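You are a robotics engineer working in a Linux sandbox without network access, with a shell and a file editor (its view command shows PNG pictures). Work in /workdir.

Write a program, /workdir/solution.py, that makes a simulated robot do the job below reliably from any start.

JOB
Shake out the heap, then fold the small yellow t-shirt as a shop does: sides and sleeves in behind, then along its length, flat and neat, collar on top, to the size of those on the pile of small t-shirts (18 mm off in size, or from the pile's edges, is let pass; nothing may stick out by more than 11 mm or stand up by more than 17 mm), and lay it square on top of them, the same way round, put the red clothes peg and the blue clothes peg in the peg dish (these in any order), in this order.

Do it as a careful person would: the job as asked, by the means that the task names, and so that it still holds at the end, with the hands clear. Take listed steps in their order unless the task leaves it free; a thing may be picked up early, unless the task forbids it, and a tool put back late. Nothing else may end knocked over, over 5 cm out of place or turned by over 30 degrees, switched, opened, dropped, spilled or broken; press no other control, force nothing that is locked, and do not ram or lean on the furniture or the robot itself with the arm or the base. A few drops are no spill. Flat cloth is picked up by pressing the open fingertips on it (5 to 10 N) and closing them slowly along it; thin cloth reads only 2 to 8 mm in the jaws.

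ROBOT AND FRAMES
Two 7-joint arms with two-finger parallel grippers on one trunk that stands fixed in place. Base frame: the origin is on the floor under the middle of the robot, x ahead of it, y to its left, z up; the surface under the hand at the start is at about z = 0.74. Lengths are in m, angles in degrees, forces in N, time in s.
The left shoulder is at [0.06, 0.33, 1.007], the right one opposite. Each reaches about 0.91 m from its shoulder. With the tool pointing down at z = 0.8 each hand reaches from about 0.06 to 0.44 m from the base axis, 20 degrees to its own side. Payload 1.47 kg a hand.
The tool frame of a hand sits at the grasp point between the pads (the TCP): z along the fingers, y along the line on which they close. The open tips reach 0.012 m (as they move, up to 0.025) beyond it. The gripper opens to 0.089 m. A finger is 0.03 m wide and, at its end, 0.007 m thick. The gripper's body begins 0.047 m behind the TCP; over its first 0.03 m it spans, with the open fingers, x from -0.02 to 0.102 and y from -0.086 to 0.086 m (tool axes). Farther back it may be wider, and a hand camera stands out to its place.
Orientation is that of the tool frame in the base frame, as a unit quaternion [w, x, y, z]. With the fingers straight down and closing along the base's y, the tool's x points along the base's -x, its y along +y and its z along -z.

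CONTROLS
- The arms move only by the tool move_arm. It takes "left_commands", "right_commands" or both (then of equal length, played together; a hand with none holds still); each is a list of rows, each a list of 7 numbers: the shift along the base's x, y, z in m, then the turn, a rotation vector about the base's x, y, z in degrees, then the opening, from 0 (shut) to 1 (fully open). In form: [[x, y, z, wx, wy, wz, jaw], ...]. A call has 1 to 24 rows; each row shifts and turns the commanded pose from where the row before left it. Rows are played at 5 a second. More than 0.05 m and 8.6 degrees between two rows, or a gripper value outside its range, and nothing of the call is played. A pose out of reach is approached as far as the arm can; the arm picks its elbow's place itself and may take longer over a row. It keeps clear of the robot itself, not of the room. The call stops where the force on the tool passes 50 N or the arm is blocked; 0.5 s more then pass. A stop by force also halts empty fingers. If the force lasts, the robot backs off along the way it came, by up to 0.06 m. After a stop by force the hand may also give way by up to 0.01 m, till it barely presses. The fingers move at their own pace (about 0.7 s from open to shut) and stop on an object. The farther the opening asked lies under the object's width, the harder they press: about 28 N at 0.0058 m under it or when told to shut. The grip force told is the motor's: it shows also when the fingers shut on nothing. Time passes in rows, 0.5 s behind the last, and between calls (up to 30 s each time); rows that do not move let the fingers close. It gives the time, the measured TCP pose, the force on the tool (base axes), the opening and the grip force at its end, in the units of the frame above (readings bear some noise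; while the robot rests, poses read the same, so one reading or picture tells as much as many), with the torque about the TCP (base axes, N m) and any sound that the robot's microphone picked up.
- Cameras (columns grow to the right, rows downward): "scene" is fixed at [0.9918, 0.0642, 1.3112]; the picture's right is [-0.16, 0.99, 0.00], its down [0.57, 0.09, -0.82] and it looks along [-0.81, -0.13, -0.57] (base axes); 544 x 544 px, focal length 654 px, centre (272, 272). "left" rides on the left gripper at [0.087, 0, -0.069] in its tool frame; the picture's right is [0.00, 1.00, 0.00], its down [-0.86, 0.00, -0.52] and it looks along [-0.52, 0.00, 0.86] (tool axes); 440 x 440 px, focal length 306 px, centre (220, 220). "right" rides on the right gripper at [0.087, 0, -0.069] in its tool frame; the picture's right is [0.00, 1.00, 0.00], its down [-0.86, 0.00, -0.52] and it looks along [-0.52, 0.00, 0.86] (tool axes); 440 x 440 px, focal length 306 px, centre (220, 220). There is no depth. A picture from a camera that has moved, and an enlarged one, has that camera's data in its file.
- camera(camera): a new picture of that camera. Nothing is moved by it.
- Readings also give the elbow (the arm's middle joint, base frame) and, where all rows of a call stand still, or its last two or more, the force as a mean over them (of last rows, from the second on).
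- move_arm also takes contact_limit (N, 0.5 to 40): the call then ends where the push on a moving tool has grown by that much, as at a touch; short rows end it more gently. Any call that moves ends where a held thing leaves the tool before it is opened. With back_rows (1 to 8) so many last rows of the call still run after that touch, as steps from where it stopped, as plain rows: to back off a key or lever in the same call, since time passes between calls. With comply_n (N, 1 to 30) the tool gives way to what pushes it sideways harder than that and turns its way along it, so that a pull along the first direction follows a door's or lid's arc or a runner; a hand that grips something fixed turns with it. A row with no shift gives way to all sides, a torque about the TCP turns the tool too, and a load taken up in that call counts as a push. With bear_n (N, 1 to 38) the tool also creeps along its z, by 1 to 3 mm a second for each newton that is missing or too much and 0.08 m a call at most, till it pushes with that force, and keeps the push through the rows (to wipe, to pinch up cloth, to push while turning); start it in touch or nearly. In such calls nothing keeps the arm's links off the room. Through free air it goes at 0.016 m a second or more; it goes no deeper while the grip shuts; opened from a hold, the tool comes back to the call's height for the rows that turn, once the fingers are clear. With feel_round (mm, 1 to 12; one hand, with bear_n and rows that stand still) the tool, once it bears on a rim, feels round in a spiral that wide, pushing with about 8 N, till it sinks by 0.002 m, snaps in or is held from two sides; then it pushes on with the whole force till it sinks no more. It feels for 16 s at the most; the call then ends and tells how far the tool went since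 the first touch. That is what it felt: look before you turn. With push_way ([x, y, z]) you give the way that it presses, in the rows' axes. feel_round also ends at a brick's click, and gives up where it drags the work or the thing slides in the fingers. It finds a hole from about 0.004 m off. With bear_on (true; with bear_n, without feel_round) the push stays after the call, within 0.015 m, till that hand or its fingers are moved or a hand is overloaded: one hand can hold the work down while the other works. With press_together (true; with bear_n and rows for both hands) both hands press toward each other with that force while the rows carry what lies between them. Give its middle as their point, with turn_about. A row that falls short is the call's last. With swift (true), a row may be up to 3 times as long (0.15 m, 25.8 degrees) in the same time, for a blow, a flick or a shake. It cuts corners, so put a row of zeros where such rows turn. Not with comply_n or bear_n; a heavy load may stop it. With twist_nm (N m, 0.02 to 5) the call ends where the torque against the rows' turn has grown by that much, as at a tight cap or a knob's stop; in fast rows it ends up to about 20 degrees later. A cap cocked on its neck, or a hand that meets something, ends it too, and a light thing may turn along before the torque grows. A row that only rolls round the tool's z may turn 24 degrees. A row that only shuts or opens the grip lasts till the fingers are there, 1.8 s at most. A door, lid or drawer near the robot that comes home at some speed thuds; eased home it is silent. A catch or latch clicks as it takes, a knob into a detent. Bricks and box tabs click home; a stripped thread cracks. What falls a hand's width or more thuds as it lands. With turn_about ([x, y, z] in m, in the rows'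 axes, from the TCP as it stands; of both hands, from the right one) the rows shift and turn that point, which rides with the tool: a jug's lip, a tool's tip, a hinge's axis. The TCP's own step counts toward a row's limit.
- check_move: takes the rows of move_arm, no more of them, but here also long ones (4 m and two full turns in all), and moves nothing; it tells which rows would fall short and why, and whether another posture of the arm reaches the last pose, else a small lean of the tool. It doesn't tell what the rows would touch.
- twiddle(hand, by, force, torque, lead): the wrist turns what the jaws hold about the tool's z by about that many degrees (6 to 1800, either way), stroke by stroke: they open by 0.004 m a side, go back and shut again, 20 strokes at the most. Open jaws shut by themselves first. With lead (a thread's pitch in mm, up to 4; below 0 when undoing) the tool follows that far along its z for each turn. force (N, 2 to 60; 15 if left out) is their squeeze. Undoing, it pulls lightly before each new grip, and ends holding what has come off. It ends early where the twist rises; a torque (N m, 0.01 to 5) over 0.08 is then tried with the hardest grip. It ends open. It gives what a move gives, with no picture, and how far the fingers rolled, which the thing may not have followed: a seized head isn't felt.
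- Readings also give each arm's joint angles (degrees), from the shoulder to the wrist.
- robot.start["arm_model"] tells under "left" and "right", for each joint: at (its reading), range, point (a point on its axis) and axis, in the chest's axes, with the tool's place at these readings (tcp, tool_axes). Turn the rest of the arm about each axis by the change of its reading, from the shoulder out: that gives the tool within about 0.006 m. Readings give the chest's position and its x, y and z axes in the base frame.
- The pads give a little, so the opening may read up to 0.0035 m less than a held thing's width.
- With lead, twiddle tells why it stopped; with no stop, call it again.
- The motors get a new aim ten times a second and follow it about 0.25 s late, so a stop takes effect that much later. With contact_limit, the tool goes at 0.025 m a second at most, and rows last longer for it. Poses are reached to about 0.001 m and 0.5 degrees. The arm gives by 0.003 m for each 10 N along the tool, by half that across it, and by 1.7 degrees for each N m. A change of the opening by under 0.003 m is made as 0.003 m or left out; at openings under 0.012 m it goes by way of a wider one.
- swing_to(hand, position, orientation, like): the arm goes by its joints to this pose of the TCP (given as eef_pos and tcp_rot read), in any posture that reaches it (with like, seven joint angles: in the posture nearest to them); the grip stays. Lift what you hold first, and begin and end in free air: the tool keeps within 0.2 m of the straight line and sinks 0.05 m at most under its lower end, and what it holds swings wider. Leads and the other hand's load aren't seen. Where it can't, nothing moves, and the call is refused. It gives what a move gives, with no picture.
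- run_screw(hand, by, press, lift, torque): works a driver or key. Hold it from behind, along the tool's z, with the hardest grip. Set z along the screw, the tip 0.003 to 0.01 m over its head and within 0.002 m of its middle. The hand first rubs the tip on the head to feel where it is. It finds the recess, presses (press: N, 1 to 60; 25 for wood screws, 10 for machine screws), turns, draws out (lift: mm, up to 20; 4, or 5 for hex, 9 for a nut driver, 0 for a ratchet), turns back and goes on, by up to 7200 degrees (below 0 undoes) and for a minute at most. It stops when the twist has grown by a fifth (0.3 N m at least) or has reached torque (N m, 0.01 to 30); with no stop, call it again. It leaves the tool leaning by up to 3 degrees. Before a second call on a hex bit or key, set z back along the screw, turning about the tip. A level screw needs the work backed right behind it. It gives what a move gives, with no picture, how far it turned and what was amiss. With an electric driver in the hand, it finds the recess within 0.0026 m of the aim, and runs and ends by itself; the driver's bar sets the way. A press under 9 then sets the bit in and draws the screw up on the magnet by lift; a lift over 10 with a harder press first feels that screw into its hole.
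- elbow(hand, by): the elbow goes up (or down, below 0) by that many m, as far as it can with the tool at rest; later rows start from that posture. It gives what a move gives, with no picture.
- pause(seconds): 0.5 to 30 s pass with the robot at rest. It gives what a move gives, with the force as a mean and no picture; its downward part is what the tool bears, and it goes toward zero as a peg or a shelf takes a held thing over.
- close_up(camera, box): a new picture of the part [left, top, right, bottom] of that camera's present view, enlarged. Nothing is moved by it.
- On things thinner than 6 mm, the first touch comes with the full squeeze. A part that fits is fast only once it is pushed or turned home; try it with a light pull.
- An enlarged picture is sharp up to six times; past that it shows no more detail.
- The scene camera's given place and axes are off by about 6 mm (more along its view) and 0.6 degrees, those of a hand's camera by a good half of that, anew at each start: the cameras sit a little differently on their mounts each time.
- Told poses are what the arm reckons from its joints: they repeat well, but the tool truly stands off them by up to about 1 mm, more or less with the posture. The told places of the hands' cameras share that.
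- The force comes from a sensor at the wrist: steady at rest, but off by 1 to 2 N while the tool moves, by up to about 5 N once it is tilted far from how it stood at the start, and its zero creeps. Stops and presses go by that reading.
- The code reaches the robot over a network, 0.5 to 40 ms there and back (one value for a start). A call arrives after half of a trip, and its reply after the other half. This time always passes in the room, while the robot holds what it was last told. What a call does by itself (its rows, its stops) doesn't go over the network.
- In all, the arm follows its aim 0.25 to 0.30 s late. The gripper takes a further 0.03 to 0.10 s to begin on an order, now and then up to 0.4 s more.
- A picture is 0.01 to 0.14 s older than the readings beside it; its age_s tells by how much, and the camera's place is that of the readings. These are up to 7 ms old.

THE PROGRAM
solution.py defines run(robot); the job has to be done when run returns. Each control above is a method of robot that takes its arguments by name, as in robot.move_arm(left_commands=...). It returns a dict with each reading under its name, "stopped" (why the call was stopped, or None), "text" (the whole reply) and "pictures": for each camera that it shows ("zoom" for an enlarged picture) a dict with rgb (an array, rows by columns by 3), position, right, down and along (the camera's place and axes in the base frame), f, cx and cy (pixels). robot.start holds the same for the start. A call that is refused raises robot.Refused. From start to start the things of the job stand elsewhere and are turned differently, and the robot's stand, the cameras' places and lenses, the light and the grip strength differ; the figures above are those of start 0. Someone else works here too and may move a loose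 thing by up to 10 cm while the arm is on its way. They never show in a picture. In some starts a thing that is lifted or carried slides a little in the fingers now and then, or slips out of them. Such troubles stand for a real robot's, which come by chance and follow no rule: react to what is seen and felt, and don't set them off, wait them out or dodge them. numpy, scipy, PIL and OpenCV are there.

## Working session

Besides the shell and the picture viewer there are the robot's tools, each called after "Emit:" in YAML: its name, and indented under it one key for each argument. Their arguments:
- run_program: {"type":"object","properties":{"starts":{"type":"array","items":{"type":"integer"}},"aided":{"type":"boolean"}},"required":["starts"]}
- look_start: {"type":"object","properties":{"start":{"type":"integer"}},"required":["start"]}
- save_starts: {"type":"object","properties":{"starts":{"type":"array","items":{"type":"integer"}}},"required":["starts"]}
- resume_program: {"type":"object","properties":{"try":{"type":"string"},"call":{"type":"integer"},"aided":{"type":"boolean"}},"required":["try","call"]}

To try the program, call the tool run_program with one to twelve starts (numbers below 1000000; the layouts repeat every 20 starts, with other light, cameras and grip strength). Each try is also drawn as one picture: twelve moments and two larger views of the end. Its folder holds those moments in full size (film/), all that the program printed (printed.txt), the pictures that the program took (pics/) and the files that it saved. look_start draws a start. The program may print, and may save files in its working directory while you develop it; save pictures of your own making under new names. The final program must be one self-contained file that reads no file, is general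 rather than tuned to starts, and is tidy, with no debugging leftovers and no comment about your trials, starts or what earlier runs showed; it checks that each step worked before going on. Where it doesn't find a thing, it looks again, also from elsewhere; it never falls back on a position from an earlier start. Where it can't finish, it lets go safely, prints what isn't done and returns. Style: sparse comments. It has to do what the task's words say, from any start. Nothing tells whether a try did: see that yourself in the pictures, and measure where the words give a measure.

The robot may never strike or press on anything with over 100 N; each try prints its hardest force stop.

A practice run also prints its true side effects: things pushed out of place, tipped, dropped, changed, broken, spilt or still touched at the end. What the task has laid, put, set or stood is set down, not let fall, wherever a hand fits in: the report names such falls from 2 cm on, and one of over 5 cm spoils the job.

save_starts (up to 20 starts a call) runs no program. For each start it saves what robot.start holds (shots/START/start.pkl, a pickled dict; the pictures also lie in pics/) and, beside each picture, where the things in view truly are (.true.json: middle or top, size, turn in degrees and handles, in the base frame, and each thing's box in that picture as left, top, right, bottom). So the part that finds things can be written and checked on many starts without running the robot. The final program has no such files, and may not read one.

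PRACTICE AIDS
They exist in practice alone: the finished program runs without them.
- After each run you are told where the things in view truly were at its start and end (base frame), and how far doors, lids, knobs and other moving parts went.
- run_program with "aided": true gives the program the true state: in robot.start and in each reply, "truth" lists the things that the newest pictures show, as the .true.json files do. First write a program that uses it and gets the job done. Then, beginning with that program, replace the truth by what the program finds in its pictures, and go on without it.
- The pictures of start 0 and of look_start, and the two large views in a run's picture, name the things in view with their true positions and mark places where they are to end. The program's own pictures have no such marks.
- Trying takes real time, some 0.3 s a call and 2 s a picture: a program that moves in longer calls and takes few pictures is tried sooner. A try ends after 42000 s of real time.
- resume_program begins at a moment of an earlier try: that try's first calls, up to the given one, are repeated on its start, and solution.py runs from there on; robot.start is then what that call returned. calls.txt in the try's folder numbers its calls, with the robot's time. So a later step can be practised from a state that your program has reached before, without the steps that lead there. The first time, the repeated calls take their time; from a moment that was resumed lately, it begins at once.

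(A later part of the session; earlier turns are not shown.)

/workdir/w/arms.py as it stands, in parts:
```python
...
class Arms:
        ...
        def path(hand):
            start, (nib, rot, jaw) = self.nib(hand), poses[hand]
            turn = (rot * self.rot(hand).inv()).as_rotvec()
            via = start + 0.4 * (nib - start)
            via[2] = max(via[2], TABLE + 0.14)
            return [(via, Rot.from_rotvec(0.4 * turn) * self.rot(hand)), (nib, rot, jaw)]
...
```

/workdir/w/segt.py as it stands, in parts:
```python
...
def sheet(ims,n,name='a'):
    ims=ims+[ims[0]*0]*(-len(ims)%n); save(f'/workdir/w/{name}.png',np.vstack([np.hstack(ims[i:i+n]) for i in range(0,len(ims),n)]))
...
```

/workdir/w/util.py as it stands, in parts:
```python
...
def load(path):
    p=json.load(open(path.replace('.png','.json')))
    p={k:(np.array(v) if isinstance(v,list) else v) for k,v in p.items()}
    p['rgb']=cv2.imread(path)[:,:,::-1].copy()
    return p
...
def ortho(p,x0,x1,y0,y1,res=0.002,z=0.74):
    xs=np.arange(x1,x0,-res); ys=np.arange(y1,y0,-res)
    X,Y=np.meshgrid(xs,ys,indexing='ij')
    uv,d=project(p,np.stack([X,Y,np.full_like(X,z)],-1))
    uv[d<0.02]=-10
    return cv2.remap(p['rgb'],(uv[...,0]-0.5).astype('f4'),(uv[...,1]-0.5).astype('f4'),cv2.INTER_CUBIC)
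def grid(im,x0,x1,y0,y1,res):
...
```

```bash
cd /workdir; ls runs/019_start200 runs/019_start200/pics; cat runs/019_start200/log.txt | cut -c1-1500; cat w/segt.py w/st.py w/util.py w/kin.py
```

```text
runs/019_start200:
calls.txt
film
film.png
log.txt
pics
printed.txt
solution.py

runs/019_start200/pics:
000_left.json
000_left.png
000_right.json
000_right.png
000_scene.json
000_scene.png
002_left.json
002_left.png
006_right.json
006_right.png
008_right.json
008_right.png
010_right.json
010_right.png
013_right.json
013_right.png
015_right.json
015_right.png
017_right.json
017_right.png
020_right.json
020_right.png
   thing red clothes peg [0.326, 0.133, 0.745] -81.0 0
   thing blue clothes peg [0.399, 0.149, 0.745] -88.0 0
   thing peg dish [0.506, 0.143, 0.754] -83.0 0
   thing small folded green t-shirt [0.536, -0.534, 0.771] -86.0 0
#1 [3.5s/14] swing l:[0.601 0.3   1.104] F[ 0.1  0.1 -0.1] w0.0888 J[ 19  15 -20  77   5  89   0]
#2 look left 
   truth {'centre': [0.487, -0.196, 0.776], 'corners': [[0.601, -0.257, 0.742], [0.463, -0.101, 0.747], [0.379, -0.127, 0.75], [0.506, -0.309, 0.749]], 'top_z': 0.872, 'own_corners': [[0.404, -0.187, 0.742], [0.495, -0.17, 0.742], [0.505, -0.298, 0.741], [0.43, -0.123, 0.741]], 'lies_open': 0.17, 'neck': [0.583, -0.26, 0.742]}
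   thing small linen hamper [0.757, 0.176, 0.785] -62.0 0
#3 [7.2s/32] swing r:[ 0.437 -0.28   1.26 ] F[ 0.1 -0.6 -0.5] w0.0888 J[ 13 -36  -1 113  -7  71  12]
#4 [8.2s/36] find.peek.travel r:[ 0.432 -0.271  1.201] F[ 0.1 -0.3 -0.1] w0.0888 J[ 12 -40   0 125  -7  64  14]
#5 look right find.peek.look
   truth {'centre': [0.487, -0.196, 0.776], 'corners': [[0.601, -0.257, 0.742], [0.463, -0.101, 0.747], [0.379, -0.127, 0.75], [0.506, -0.309, 0.749]], 'top_z': 0.872, 'own_corners': [[0.404, -0.187, 0.742], [0.495, -0.17, 0.742], [0.505, -0.298, 0.741], [0.43, -0.123, 0.741]], 'lies_open': 0.17, 'neck': [0.583, -0.26, 0.742]}
#6 [9.3s/41] find.peek.travel r:[ 0.426 -0.2    1.2  ] F[ 0.1 -0.5 -0.3] w0.0888 J[ 13 -37   9 122  -6  66  23]
#7 look right find.peek.look
   truth {'centre': [0.487, -0.196, 0.776], 'corners': [[0.601, -0.257, 0.742], [0.463, -0.101, 0.747], [0.379, -0.127, 0.75], [0.506, -0.309, 0.749]], 'top_z': 0.872, 'own_corners': [[0.404, -0.187, 0.742], [0.495, -0.17, 0.742], [0.505, -0.298, 0.741], [0.43, -0.123, 0.741]], 'lies_open': 0.17, 'neck': [0.583, -0.26, 0.742]}
edge 0.258 [ 0.491 -0.202]
#8 [11.2s/49] peek.travel r:[ 0.457 -0.053  1.157] F[-0.2 -0.3 -0.3] w0.0888 J[ 11 -19  27 114 -12  59  42]
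#9 look right peek.look
   truth {'centre': [0.487, -0.196, 0.776], 'corners': [[0.601, -0.257, 0.742], [0.463, -0.101, 0.747], [0.379, -0.127, 0.75], [0.506, -0.309, 0.749]], 'top_z': 0.872, 'own_corners': [[0.404, -0.187, 0.742], [0.495, -0.17, 0.742], [0.505, -0.298, 0.741], [0.43, -0.123, 0.741]], 'lies_open': 0.17, 'neck': [0.583, -0.26, 0.742]}
#10 [13.0s/58] peek.travel r:[0.536 0.039 1.157] F[ 0.4 -0.4  0.3] w0.0888 J[ 12   9  37  86 -31  67  55]
#11 look right peek.look
   truth {'centre': [0.487, -0.196, 0.776], 'corners': [[0.601, -0.257, 0.742], [0.463, -0.101, 0.747], [0.379, -0.127, 0.75], [0.506, -0.309, 0.749]], 'top_z': 0.872, 'own_corners': [[0.404, -0.187, 0.742], [0.495, -0.17, 0.742], [0.505, -0.298, 0.741], [0.43, -0.123, 0.741]], 'lies_open': 0.17, 'neck': [0.583, -0.26, 0.742]}
#12 [15.1s/67] find_pile.find.peek.travel r:[ 0.481 -0.527  1.072] F[-0.4 -0.3 -0.1] w0.0888 J[  1 -26 -27 133   4  42 -30]
#13 look right find_pile.find.peek.look
   truth {'centre': [0.487, -0.196, 0.776], 'corners': [[0.601, -0.257, 0.742], [0.463, -0.101, 0.747], [0.379, -0.127, 0.75], [0.506, -0.309, 0.749]], 'top_z': 0.872, 'own_corners': [[0.404, -0.187, 0.742], [0.495, -0.17, 0.742], [0.505, -0.298, 0.741], [0.43, -0.123, 0.741]], 'lies_open': 0.17, 'neck': [0.583, -0.26, 0.742]}
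   thing small folded blue t-shirt [0.537, -0.54, 0.75] -89.0 0
   thing red patch lead [0.606, -0.75, 0.743] None None
   thing red patch plug [0.719, -0.733, 0.747] -90.0 90
pile [ 0.536 -0.538] 2.2625 [np.float64(0.2184617032521396), np.float64(0.19776669195977756)]
#14 [16.9s/74] peek.travel r:[ 0.461 -0.596  1.035] F[ 0.  -0.6 -0.5] w0.0888 J[  2 -21 -38 133   8  39 -43]
#15 look right peek.look
   truth {'centre': [0.487, -0.196, 0.776], 'corners': [[0.601, -0.257, 0.742], [0.463, -0.101, 0.747], [0.379, -0.127, 0.75], [0.506, -0.309, 0.749]], 'top_z': 0.872, 'own_corners': [[0.404, -0.187, 0.742], [0.495, -0.17, 0.742], [0.505, -0.298, 0.741], [0.43, -0.123, 0.741]], 'lies_open': 0.17, 'neck': [0.583, -0.26, 0.742]}
   thing white patch lead [0.606, -0.81, 0.743] None None
   thing red patch plug [0.719, -0.767, 0.747] -90.0 90
   thing white patch plug [0.719, -0.794, 0.747] -90.0 90
   thing white patch plug [0.719, -0.828, 0.747] -90.0 90
#16 [18.8s/81] peek.travel r:[ 0.459 -0.479  1.035] F[ 0.3 -0.2 -0.5] w0.0888 J[ -3 -32 -20 145   1  36 -24]
#17 look right peek.look
   truth {'centre': [0.487, -0.196, 0.776], 'corners': [[0.601, -0.257, 0.742], [0.463, -0.101, 0.747], [0.379, -0.127, 0.75], [0.506, -0.309, 0.749]], 'top_z': 0.872, 'own_corners': [[0.404, -0.187, 0.742], [0.495, -0.17, 0.742], [0.505, -0.298, 0.741], [0.43, -0.123, 0.741]], 'lies_open': 0.17, 'neck': [0.583, -0.26, 0.742]}
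ALL {'small yellow t-shirt': {'name': 'small yellow t-shirt', 'centre': [0.487, -0.196, 0.776], 'corners': [[0.601, -0.257, 0.742], [0.463, -0.101, 0.747], [0.379, -0.127, 0.75], [0.506, -0.309, 0.749]], 'top_z': 0.872, 'own_corners': [[0.404, -0.187, 0.742], [0.495, -0.17, 0.742], [0.505, -0.298, 0.741], [0.43, -0.123, 0.741]], 'lies_open': 0.17, 'neck': [0.583, -0.26, 0.742]}, 'red clothes peg': {'name': 'red clothes peg', 'centre': [0.326, 0.133, 0.745], 'size': [0.074, 0.018, 0.011], 'yaw': -81.0, 'tilt': 0, 'foot_top_z': [0.74, 0.751]}, 'blue clothes peg': {'name': 'blue clothes peg', 'centre': [0.399, 0.149, 0.745], 'size': [0.074, 0.018, 0.011], 'yaw': -88.0, 'tilt': 0, 'foot_top_z': [0.74, 0.751]}, 'peg dish': {'name': 'peg dish', 'centre': [0.506, 0.143, 0.754], 'size': [0.085, 0.115, 0.028], 'yaw': -83.0, 'tilt': 0, 'foot_top_z': [0.74, 0.768]}, 'small folded green t-shirt': {'name': 'small folded green t-shirt', 'centre': [0.536, -0.534, 0.771], 'size': [0.215, 0.244, 0.021], 'yaw': -86.0, 'tilt': 0, 'foot_top_z': [0.761, 0.781]}, 'small linen hamper': {'name': 'small linen hamper', 'centre': [0.757, 0.176, 0.785], 'size': [0.165, 0.215, 0.09], 'yaw': -62.0, 'tilt': 0, 'foot_top_z': [0.74, 0.83]}, 'small folded blue t-shirt': {'name': 'small folded blue t-shirt', 'centre': [0.537, -0.54, 0.75], 'size': [0.215, 0.244, 0.021], 'yaw': -89.0, 'tilt': 0, 'foot_top_z': [0.738, 0.762]}, 'red patch lead': {'name': 'red patch lead', 'centre': [0.606, -0.75, 0.743], 'corners
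import sys; sys.path.insert(0,'/workdir/w')
from rv import *
exec(open('/workdir/w/head.py').read()); exec(open('/workdir/w/vis.py').read())
def crop(v,im,size=300,W=0.72):
    c=v.pic['position'][:2]+[0.12,0.04]; u0,v0=cell(c+W/2).astype(int); n=int(W/RES)
    return cv2.resize(np.pad(im,((200,200),(200,200),(0,0)))[v0+200:v0+200+n,u0+200:u0+200+n],(size,size),interpolation=cv2.INTER_AREA)
def sheet(ims,n,name='a'):
    ims=ims+[ims[0]*0]*(-len(ims)%n); save(f'/workdir/w/{name}.png',np.vstack([np.hstack(ims[i:i+n]) for i in range(0,len(ims),n)]))
def alls(pat):
    return [(os.path.basename(d),)+l for d in sorted(glob.glob('/workdir/runs/'+pat)) for l in looks(d) if l[2]=='right']
if __name__=='__main__':
    ims=[]
    for name,f,n,cam,t,tag in alls(sys.argv[1]):
        if not eval(sys.argv[2]): continue
        v=View(load(f)); b=v.shirt(); im=v.rgb.astype('u1')
        if b is not None: cv2.polylines(im,[cell(b.edge).round().astype(int)],True,(0,0,255),1)
        im=crop(v,im,320); cv2.putText(im,f'{name} {n}',(3,12),0,0.45,(255,0,0),1); ims.append(im)
    sheet(ims[:30],6)
import sys; sys.path.insert(0,'/workdir/w')
from util import *
def heights(p,q,c,z0,z1,W=0.36,res=0.001):
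    box=(c[0]-W/2,c[0]+W/2,c[1]-W/2,c[1]+W/2)
    def prep(p):
        g=np.log(p['rgb'][...,:2].astype('f4').mean(2)+8)
        r=dict(p); r['rgb']=cv2.GaussianBlur(g,(0,0),0.8)-cv2.GaussianBlur(g,(0,0),5); return r
    a,b=prep(p),prep(q); zs=np.arange(z0,z1,0.001); S=[]
    G=lambda x:cv2.GaussianBlur(x,(0,0),4)
    for z in zs:
        A,B=ortho(a,*box,res,z),ortho(b,*box,res,z)
        S.append(G(G(A*B)/np.sqrt(G(A*A)*G(B*B)+1e-10)))
    S=np.array(S); H=cv2.medianBlur(zs[S.argmax(0)].astype('f4'),5)
    return H,S.max(0),box
def show(p,q,c,base,size=480,W=0.36):
    H,Q,box=heights(p,q,c,0.73,base+0.07,W)
    im=ortho(p,*box,0.001,base+0.02)[:H.shape[0],:H.shape[1]]
    hm=cv2.applyColorMap(np.clip((H-base)/0.05*255,0,255).astype('u1'),cv2.COLORMAP_TURBO)[...,::-1].copy(); hm[Q<0.35]//=3
    m=cv2.erode(((im[...,2]<0.35*im[...,1])&(im[...,0]>im[...,1])).astype('u1'),np.ones((13,13)))>0
    m&=Q>0.4
    pc=np.round((np.percentile(H[m],[5,25,50,75,95,99.5])-base)*1000).astype(int) if m.any() else []
    hm=cv2.resize(hm,(size,size)); cv2.putText(hm,str(pc),(5,18),0,0.55,(255,255,255),1)
    return np.vstack([cv2.resize(im,(size,size)),hm])
def pairs(d):
    ps=[load(f) for f in sorted(glob.glob(d+'/pics/*right.png'))]
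    return [(p,q) for p,q in zip(ps,ps[1:]) if abs(np.linalg.norm(p['position']-q['position'])-0.12)<0.01 and p['along'][2]<-0.99 and q['along'][2]<-0.99]
if __name__=='__main__':
    out=[]
    for d in sys.argv[1:]:
        for p,q in pairs('/workdir/runs/'+d):
            c=(p['position']+q['position'])/2
            out.append(show(p,q,c[:2]+[0.03,0],0.781 if c[2]>1.09 else 0.74))
    save('/workdir/w/a.png',np.hstack(out))
import numpy as np, cv2, json, pickle, glob, os
def load(path):
    p=json.load(open(path.replace('.png','.json')))
    p={k:(np.array(v) if isinstance(v,list) else v) for k,v in p.items()}
    p['rgb']=cv2.imread(path)[:,:,::-1].copy()
    return p
def project(p,P):
    d=np.asarray(P,float)-p['position']
    z=d@p['along']
    return np.stack([p['cx']+p['f']*(d@p['right'])/z,p['cy']+p['f']*(d@p['down'])/z],-1),z
def ortho(p,x0,x1,y0,y1,res=0.002,z=0.74):
    xs=np.arange(x1,x0,-res); ys=np.arange(y1,y0,-res)
    X,Y=np.meshgrid(xs,ys,indexing='ij')
    uv,d=project(p,np.stack([X,Y,np.full_like(X,z)],-1))
    uv[d<0.02]=-10
    return cv2.remap(p['rgb'],(uv[...,0]-0.5).astype('f4'),(uv[...,1]-0.5).astype('f4'),cv2.INTER_CUBIC)
def grid(im,x0,x1,y0,y1,res):
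    im=im.copy()
    for x in np.arange(np.ceil(x0*10)/10,x1,0.1):
        r=int((x1-x)/res); cv2.line(im,(0,r),(8,r),(0,255,255),1); cv2.putText(im,f'{x:.1f}',(10,r+4),0,0.4,(0,255,255),1)
        for y in np.arange(np.ceil(y0*10)/10,y1,0.1):
            cv2.circle(im,(int((y1-y)/res),r),1,(0,255,255),-1)
    for y in np.arange(np.ceil(y0*10)/10,y1,0.1):
        c=int((y1-y)/res); cv2.putText(im,f'{y:.1f}',(c-12,12),0,0.4,(0,255,255),1)
    return im
def save(n,im): cv2.imwrite(n,np.ascontiguousarray(im[:,:,::-1]))
import numpy as np, pickle
from scipy.spatial.transform import Rotation as Rot
def rod(a,t):
    K=np.array([[0,-a[2],a[1]],[a[2],0,-a[0]],[-a[1],a[0],0]])
    return np.eye(3)+np.sin(t)*K+(1-np.cos(t))*K@K
class Kin:
    def __init__(s,m,chest=(0,0,1.007)):
        s.at=np.radians(m['at']); s.rng=np.radians(m['range']); s.pt=np.array(m['point'])+chest
        s.ax=np.array(m['axis']); s.ax/=np.linalg.norm(s.ax,axis=1)[:,None]
        s.tcp=np.array(m['tcp'])+chest; s.R=np.array(m['tool_axes']).T
    def fk(s,q):
        R=np.eye(3); t=np.zeros(3); P=[];A=[]
        for i in range(7):
            p=R@s.pt[i]+t; a=R@s.ax[i]; P.append(p);A.append(a)
            Q=rod(a,q[i]-s.at[i]); R=Q@R; t=Q@(t-p)+p
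        return R@s.tcp+t,R@s.R,np.array(P),np.array(A)
    def ik(s,p,R,q,n=60):
        q=q.copy()
        for _ in range(n):
            x,M,P,A=s.fk(q)
            e=np.r_[p-x,0.3*Rot.from_matrix(R@M.T).as_rotvec()]
            if np.linalg.norm(e)<5e-4: break
            J=np.vstack([np.cross(A,x-P).T,0.3*A.T])
            d=J.T@np.linalg.solve(J@J.T+0.002*np.eye(6),e)
            q=np.clip(q+d*min(1,0.3/np.abs(d).max()),s.rng[:,0],s.rng[:,1])
        return q,np.linalg.norm(e)
if __name__=='__main__':
    st=pickle.load(open('/workdir/shots/0/start.pkl','rb'))
    np.set_printoptions(precision=3,suppress=True,linewidth=150)
    for h in ('left','right'):
        k=Kin(st['arm_model'][h])
        print(h,k.fk(np.zeros(7)))
    k=Kin(st['arm_model']['right'])
    print(k.fk(np.radians([104.8, -94.5, -55.5, 86.9, -97.5, 124.0, -172.1]))[:2])
    R0=np.diag([-1.,1,-1])
    for z in (0.745,0.9,1.1,1.2,1.3,1.4,1.5):
        row=[]
        for tilt in (0,15,30,45,60,90):
            R=Rot.from_rotvec([0,-np.radians(tilt),0]).as_matrix()@R0
            q=k.at; best=0
            for r in np.arange(0.35,1.0,0.01):
                q,e=k.ik(np.array([0.06+r,-0.33,z]),R,q)
                if e<1e-3: best=r
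            row.append(best)
        print(z,np.array(row))
```

View /workdir/start0/pics/000_scene.png

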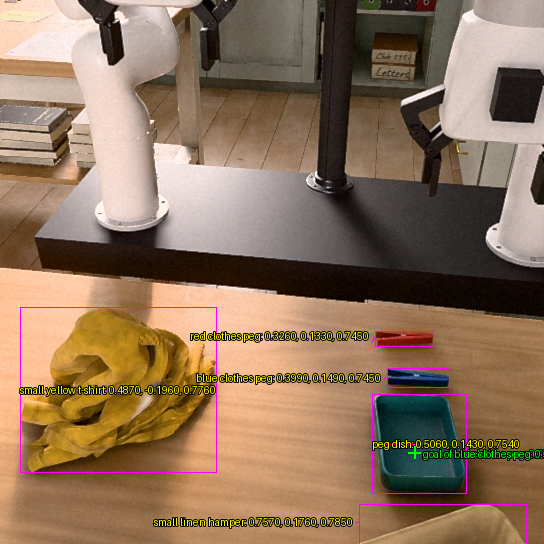

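```bash
cd /workdir; cat > w/lay.py <<'E'
import glob, re, numpy as np
LAY={}
for d in sorted(glob.glob('/workdir/runs/019_*')+glob.glob('/workdir/runs/020_*')):
    n=int(d.split('start')[1])%20; t=open(d+'/log.txt').read()
    LAY[n]=eval(t.split('ALL ')[1].split('\n')[0]); LAY[n]['dir']=d; LAY[n]['edge']=float(re.search(r'^edge (\S+)',t,re.M).group(1))
def rect(t):
    c=np.array(t['centre'][:2]); a=np.radians(t['yaw']); u=np.array([np.cos(a),np.sin(a)]); v=np.array([-u[1],u[0]])
    return np.array([c+i*u*t['size'][0]/2+j*v*t['size'][1]/2 for i,j in ((1,1),(1,-1),(-1,-1),(-1,1))])
if __name__=='__main__':
    for n,L in LAY.items():
        f=lambda k:(np.round(L[k]['centre'][:2],2).tolist(),L[k].get('yaw')) if k in L else None
        print(n,'edge',L['edge'],'heap',f('small yellow t-shirt')[0],'pile',f('small folded green t-shirt'),'dish',f('peg dish'),'hamper',f('small linen hamper'),[k for k in L if not re.search('t-shirt|peg|hamper|patch|dir|edge',k)])
E
python3 w/lay.py; cat w/rv.py | head -20
cat > /tmp/m.py <<'E'
import sys; sys.path.insert(0,'/workdir/w')
from segt import *
from lay import *
ims=[]
for n,L in LAY.items():
    fs=sorted(glob.glob(L['dir']+'/pics/*right.png'))[1:]+[L['dir']+'/pics/002_left.png']
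    box=(0.15,1.1,-0.95,0.5); res=0.004
    acc=None
    for f in fs[::-1]:
        p=load(f); im=ortho(p,*box,res); 
        if acc is None: acc=im
        else:
            m=(im.sum(2)>0)&(acc.sum(2)==0); acc[m]=im[m]
    acc=np.ascontiguousarray(acc)
    for k in ('small linen hamper','peg dish','small folded green t-shirt'):
        if k in L:
            r=rect(L[k]); cv2.polylines(acc,[np.c_[(box[3]-r[:,1])/res,(box[1]-r[:,0])/res].round().astype(int)],True,(255,0,255),1)
    acc=grid(acc,*box,res); cv2.putText(acc,str(n),(30,30),0,0.7,(255,0,0),2); ims.append(acc)
sheet(ims,4)
E
rm -f w/a.png; python3 /tmp/m.py
```

```text
0 edge 0.258 heap [0.49, -0.2] pile ([0.54, -0.53], -86.0) dish ([0.51, 0.14], -83.0) hamper ([0.76, 0.18], -62.0) []
1 edge 0.302 heap [0.54, -0.31] pile ([0.54, -0.67], -97.0) dish ([0.53, 0.08], 175.0) hamper ([0.75, 0.12], -59.0) ['catalogue drawer p', 'catalogue drawer k']
2 edge 0.206 heap [0.44, -0.3] pile ([0.42, -0.64], -100.0) dish ([0.47, 0.03], -93.0) hamper ([0.7, 0.08], -84.0) ['catalogue drawer l', 'catalogue drawer p']
3 edge 0.356 heap [0.59, -0.31] pile ([0.61, -0.65], -87.0) dish ([0.62, 0.01], -65.0) hamper None ['catalogue drawer k', 'catalogue drawer p', 'catalogue drawer o']
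4 edge 0.362 heap [0.59, -0.26] pile ([0.61, -0.61], -79.0) dish ([0.62, 0.11], -81.0) hamper ([0.85, 0.14], -116.0) []
5 edge 0.402 heap [0.64, -0.31] pile ([0.61, -0.65], -87.0) dish ([0.69, 0.01], 162.0) hamper None ['catalogue drawer k', 'catalogue drawer p', 'catalogue drawer o']
6 edge 0.4 heap [0.64, -0.31] pile ([0.65, -0.67], -82.0) dish ([0.64, 0.06], -107.0) hamper ([0.84, 0.06], -88.0) ['catalogue drawer k', 'catalogue drawer p', 'catalogue drawer o']
7 edge 0.256 heap [0.49, -0.3] pile ([0.52, -0.66], -99.0) dish ([0.53, 0.07], -171.0) hamper ([0.73, 0.12], -103.0) ['catalogue drawer l', 'catalogue drawer p', 'catalogue drawer k']
8 edge 0.256 heap [0.49, -0.26] pile ([0.5, -0.59], -74.0) dish ([0.49, 0.05], -77.0) hamper ([0.73, 0.14], -100.0) []
9 edge 0.406 heap [0.64, -0.3] pile ([0.61, -0.64], -77.0) dish ([0.64, 0.0], -5.0) hamper None ['catalogue drawer k', 'catalogue drawer p', 'catalogue drawer o']
10 edge 0.304 heap [0.54, -0.21] pile ([0.51, -0.56], -75.0) dish ([0.53, 0.12], -103.0) hamper ([0.76, 0.21], -115.0) []
11 edge 0.402 heap [0.64, -0.31] pile ([0.61, -0.7], -70.0) dish ([0.63, 0.03], -127.0) hamper None ['catalogue drawer k', 'catalogue drawer p', 'catalogue drawer o']
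12 edge 0.402 heap [0.64, -0.25] pile ([0.68, -0.61], -70.0) dish ([0.63, 0.05], -71.0) hamper ([0.84, 0.1], -104.0) ['catalogue drawer k', 'catalogue drawer p']
13 edge 0.202 heap [0.44, -0.31] pile ([0.41, -0.66], -85.0) dish ([0.44, 0.04], -105.0) hamper ([0.7, 0.06], -77.0) ['catalogue drawer h', 'catalogue drawer l', 'catalogue drawer p']
14 edge 0.25 heap [0.49, -0.21] pile ([0.47, -0.54], -101.0) dish ([0.46, 0.21], 91.0) hamper ([0.74, 0.19], -117.0) []
15 edge 0.354 heap [0.59, -0.31] pile ([0.62, -0.7], -79.0) dish ([0.57, 0.09], -153.0) hamper ([0.77, 0.09], -89.0) ['catalogue drawer k', 'catalogue drawer p', 'catalogue drawer o']
16 edge 0.406 heap [0.64, -0.3] pile ([0.68, -0.66], -108.0) dish ([0.63, 0.04], -64.0) hamper ([0.86, 0.07], -94.0) ['catalogue drawer k', 'catalogue drawer p', 'catalogue drawer o']
17 edge 0.204 heap [0.44, -0.2] pile ([0.48, -0.56], -100.0) dish ([0.49, 0.14], -115.0) hamper ([0.7, 0.15], -71.0) []
18 edge 0.308 heap [0.54, -0.3] pile ([0.56, -0.69], -92.0) dish ([0.54, 0.04], -91.0) hamper ([0.8, 0.06], -116.0) ['catalogue drawer h', 'catalogue drawer l', 'catalogue drawer p', 'catalogue drawer k']
19 edge 0.254 heap [0.49, -0.25] pile ([0.46, -0.63], -77.0) dish ([0.5, 0.05], -75.0) hamper ([0.73, 0.11], -118.0) []
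import sys; sys.path.insert(0,'/workdir/w')
from util import *
import re
def looks(d):
    fs=sorted(f for f in glob.glob(d+'/pics/*.png') if not os.path.basename(f).startswith('000'))
    L=open(d+'/log.txt').read().split('\n'); out=[]; tag='start'
    for i,l in enumerate(L):
        m=re.match(r'#(\d+) look (\w+)',l)
        if m and m[2]!='start':
            t=eval(L[i+1].split('truth ')[1]) if 'truth {' in L[i+1] else None
            out.append((int(m[1]),m[2],t,tag))
        m=re.match(r'#(\d+) \[.*?\] ([\w.]+)',l)
        if m: tag=m[2]
    return [(f,)+o for f,o in zip(fs,out)]
def tile(f,n,cam,t,tag,size,box,name='',marks=True):
    p=load(f); res=(box[1]-box[0])/size
    if cam!='right': im=cv2.resize(p['rgb'],(size,size),interpolation=cv2.INTER_AREA)
    else:
        if 'transfer' in tag or 'place' in tag:
            c=p['position']; box=(c[0]-0.2,c[0]+0.3,c[1]-0.22,c[1]+0.28); res=0.5/size; z=0.78
```

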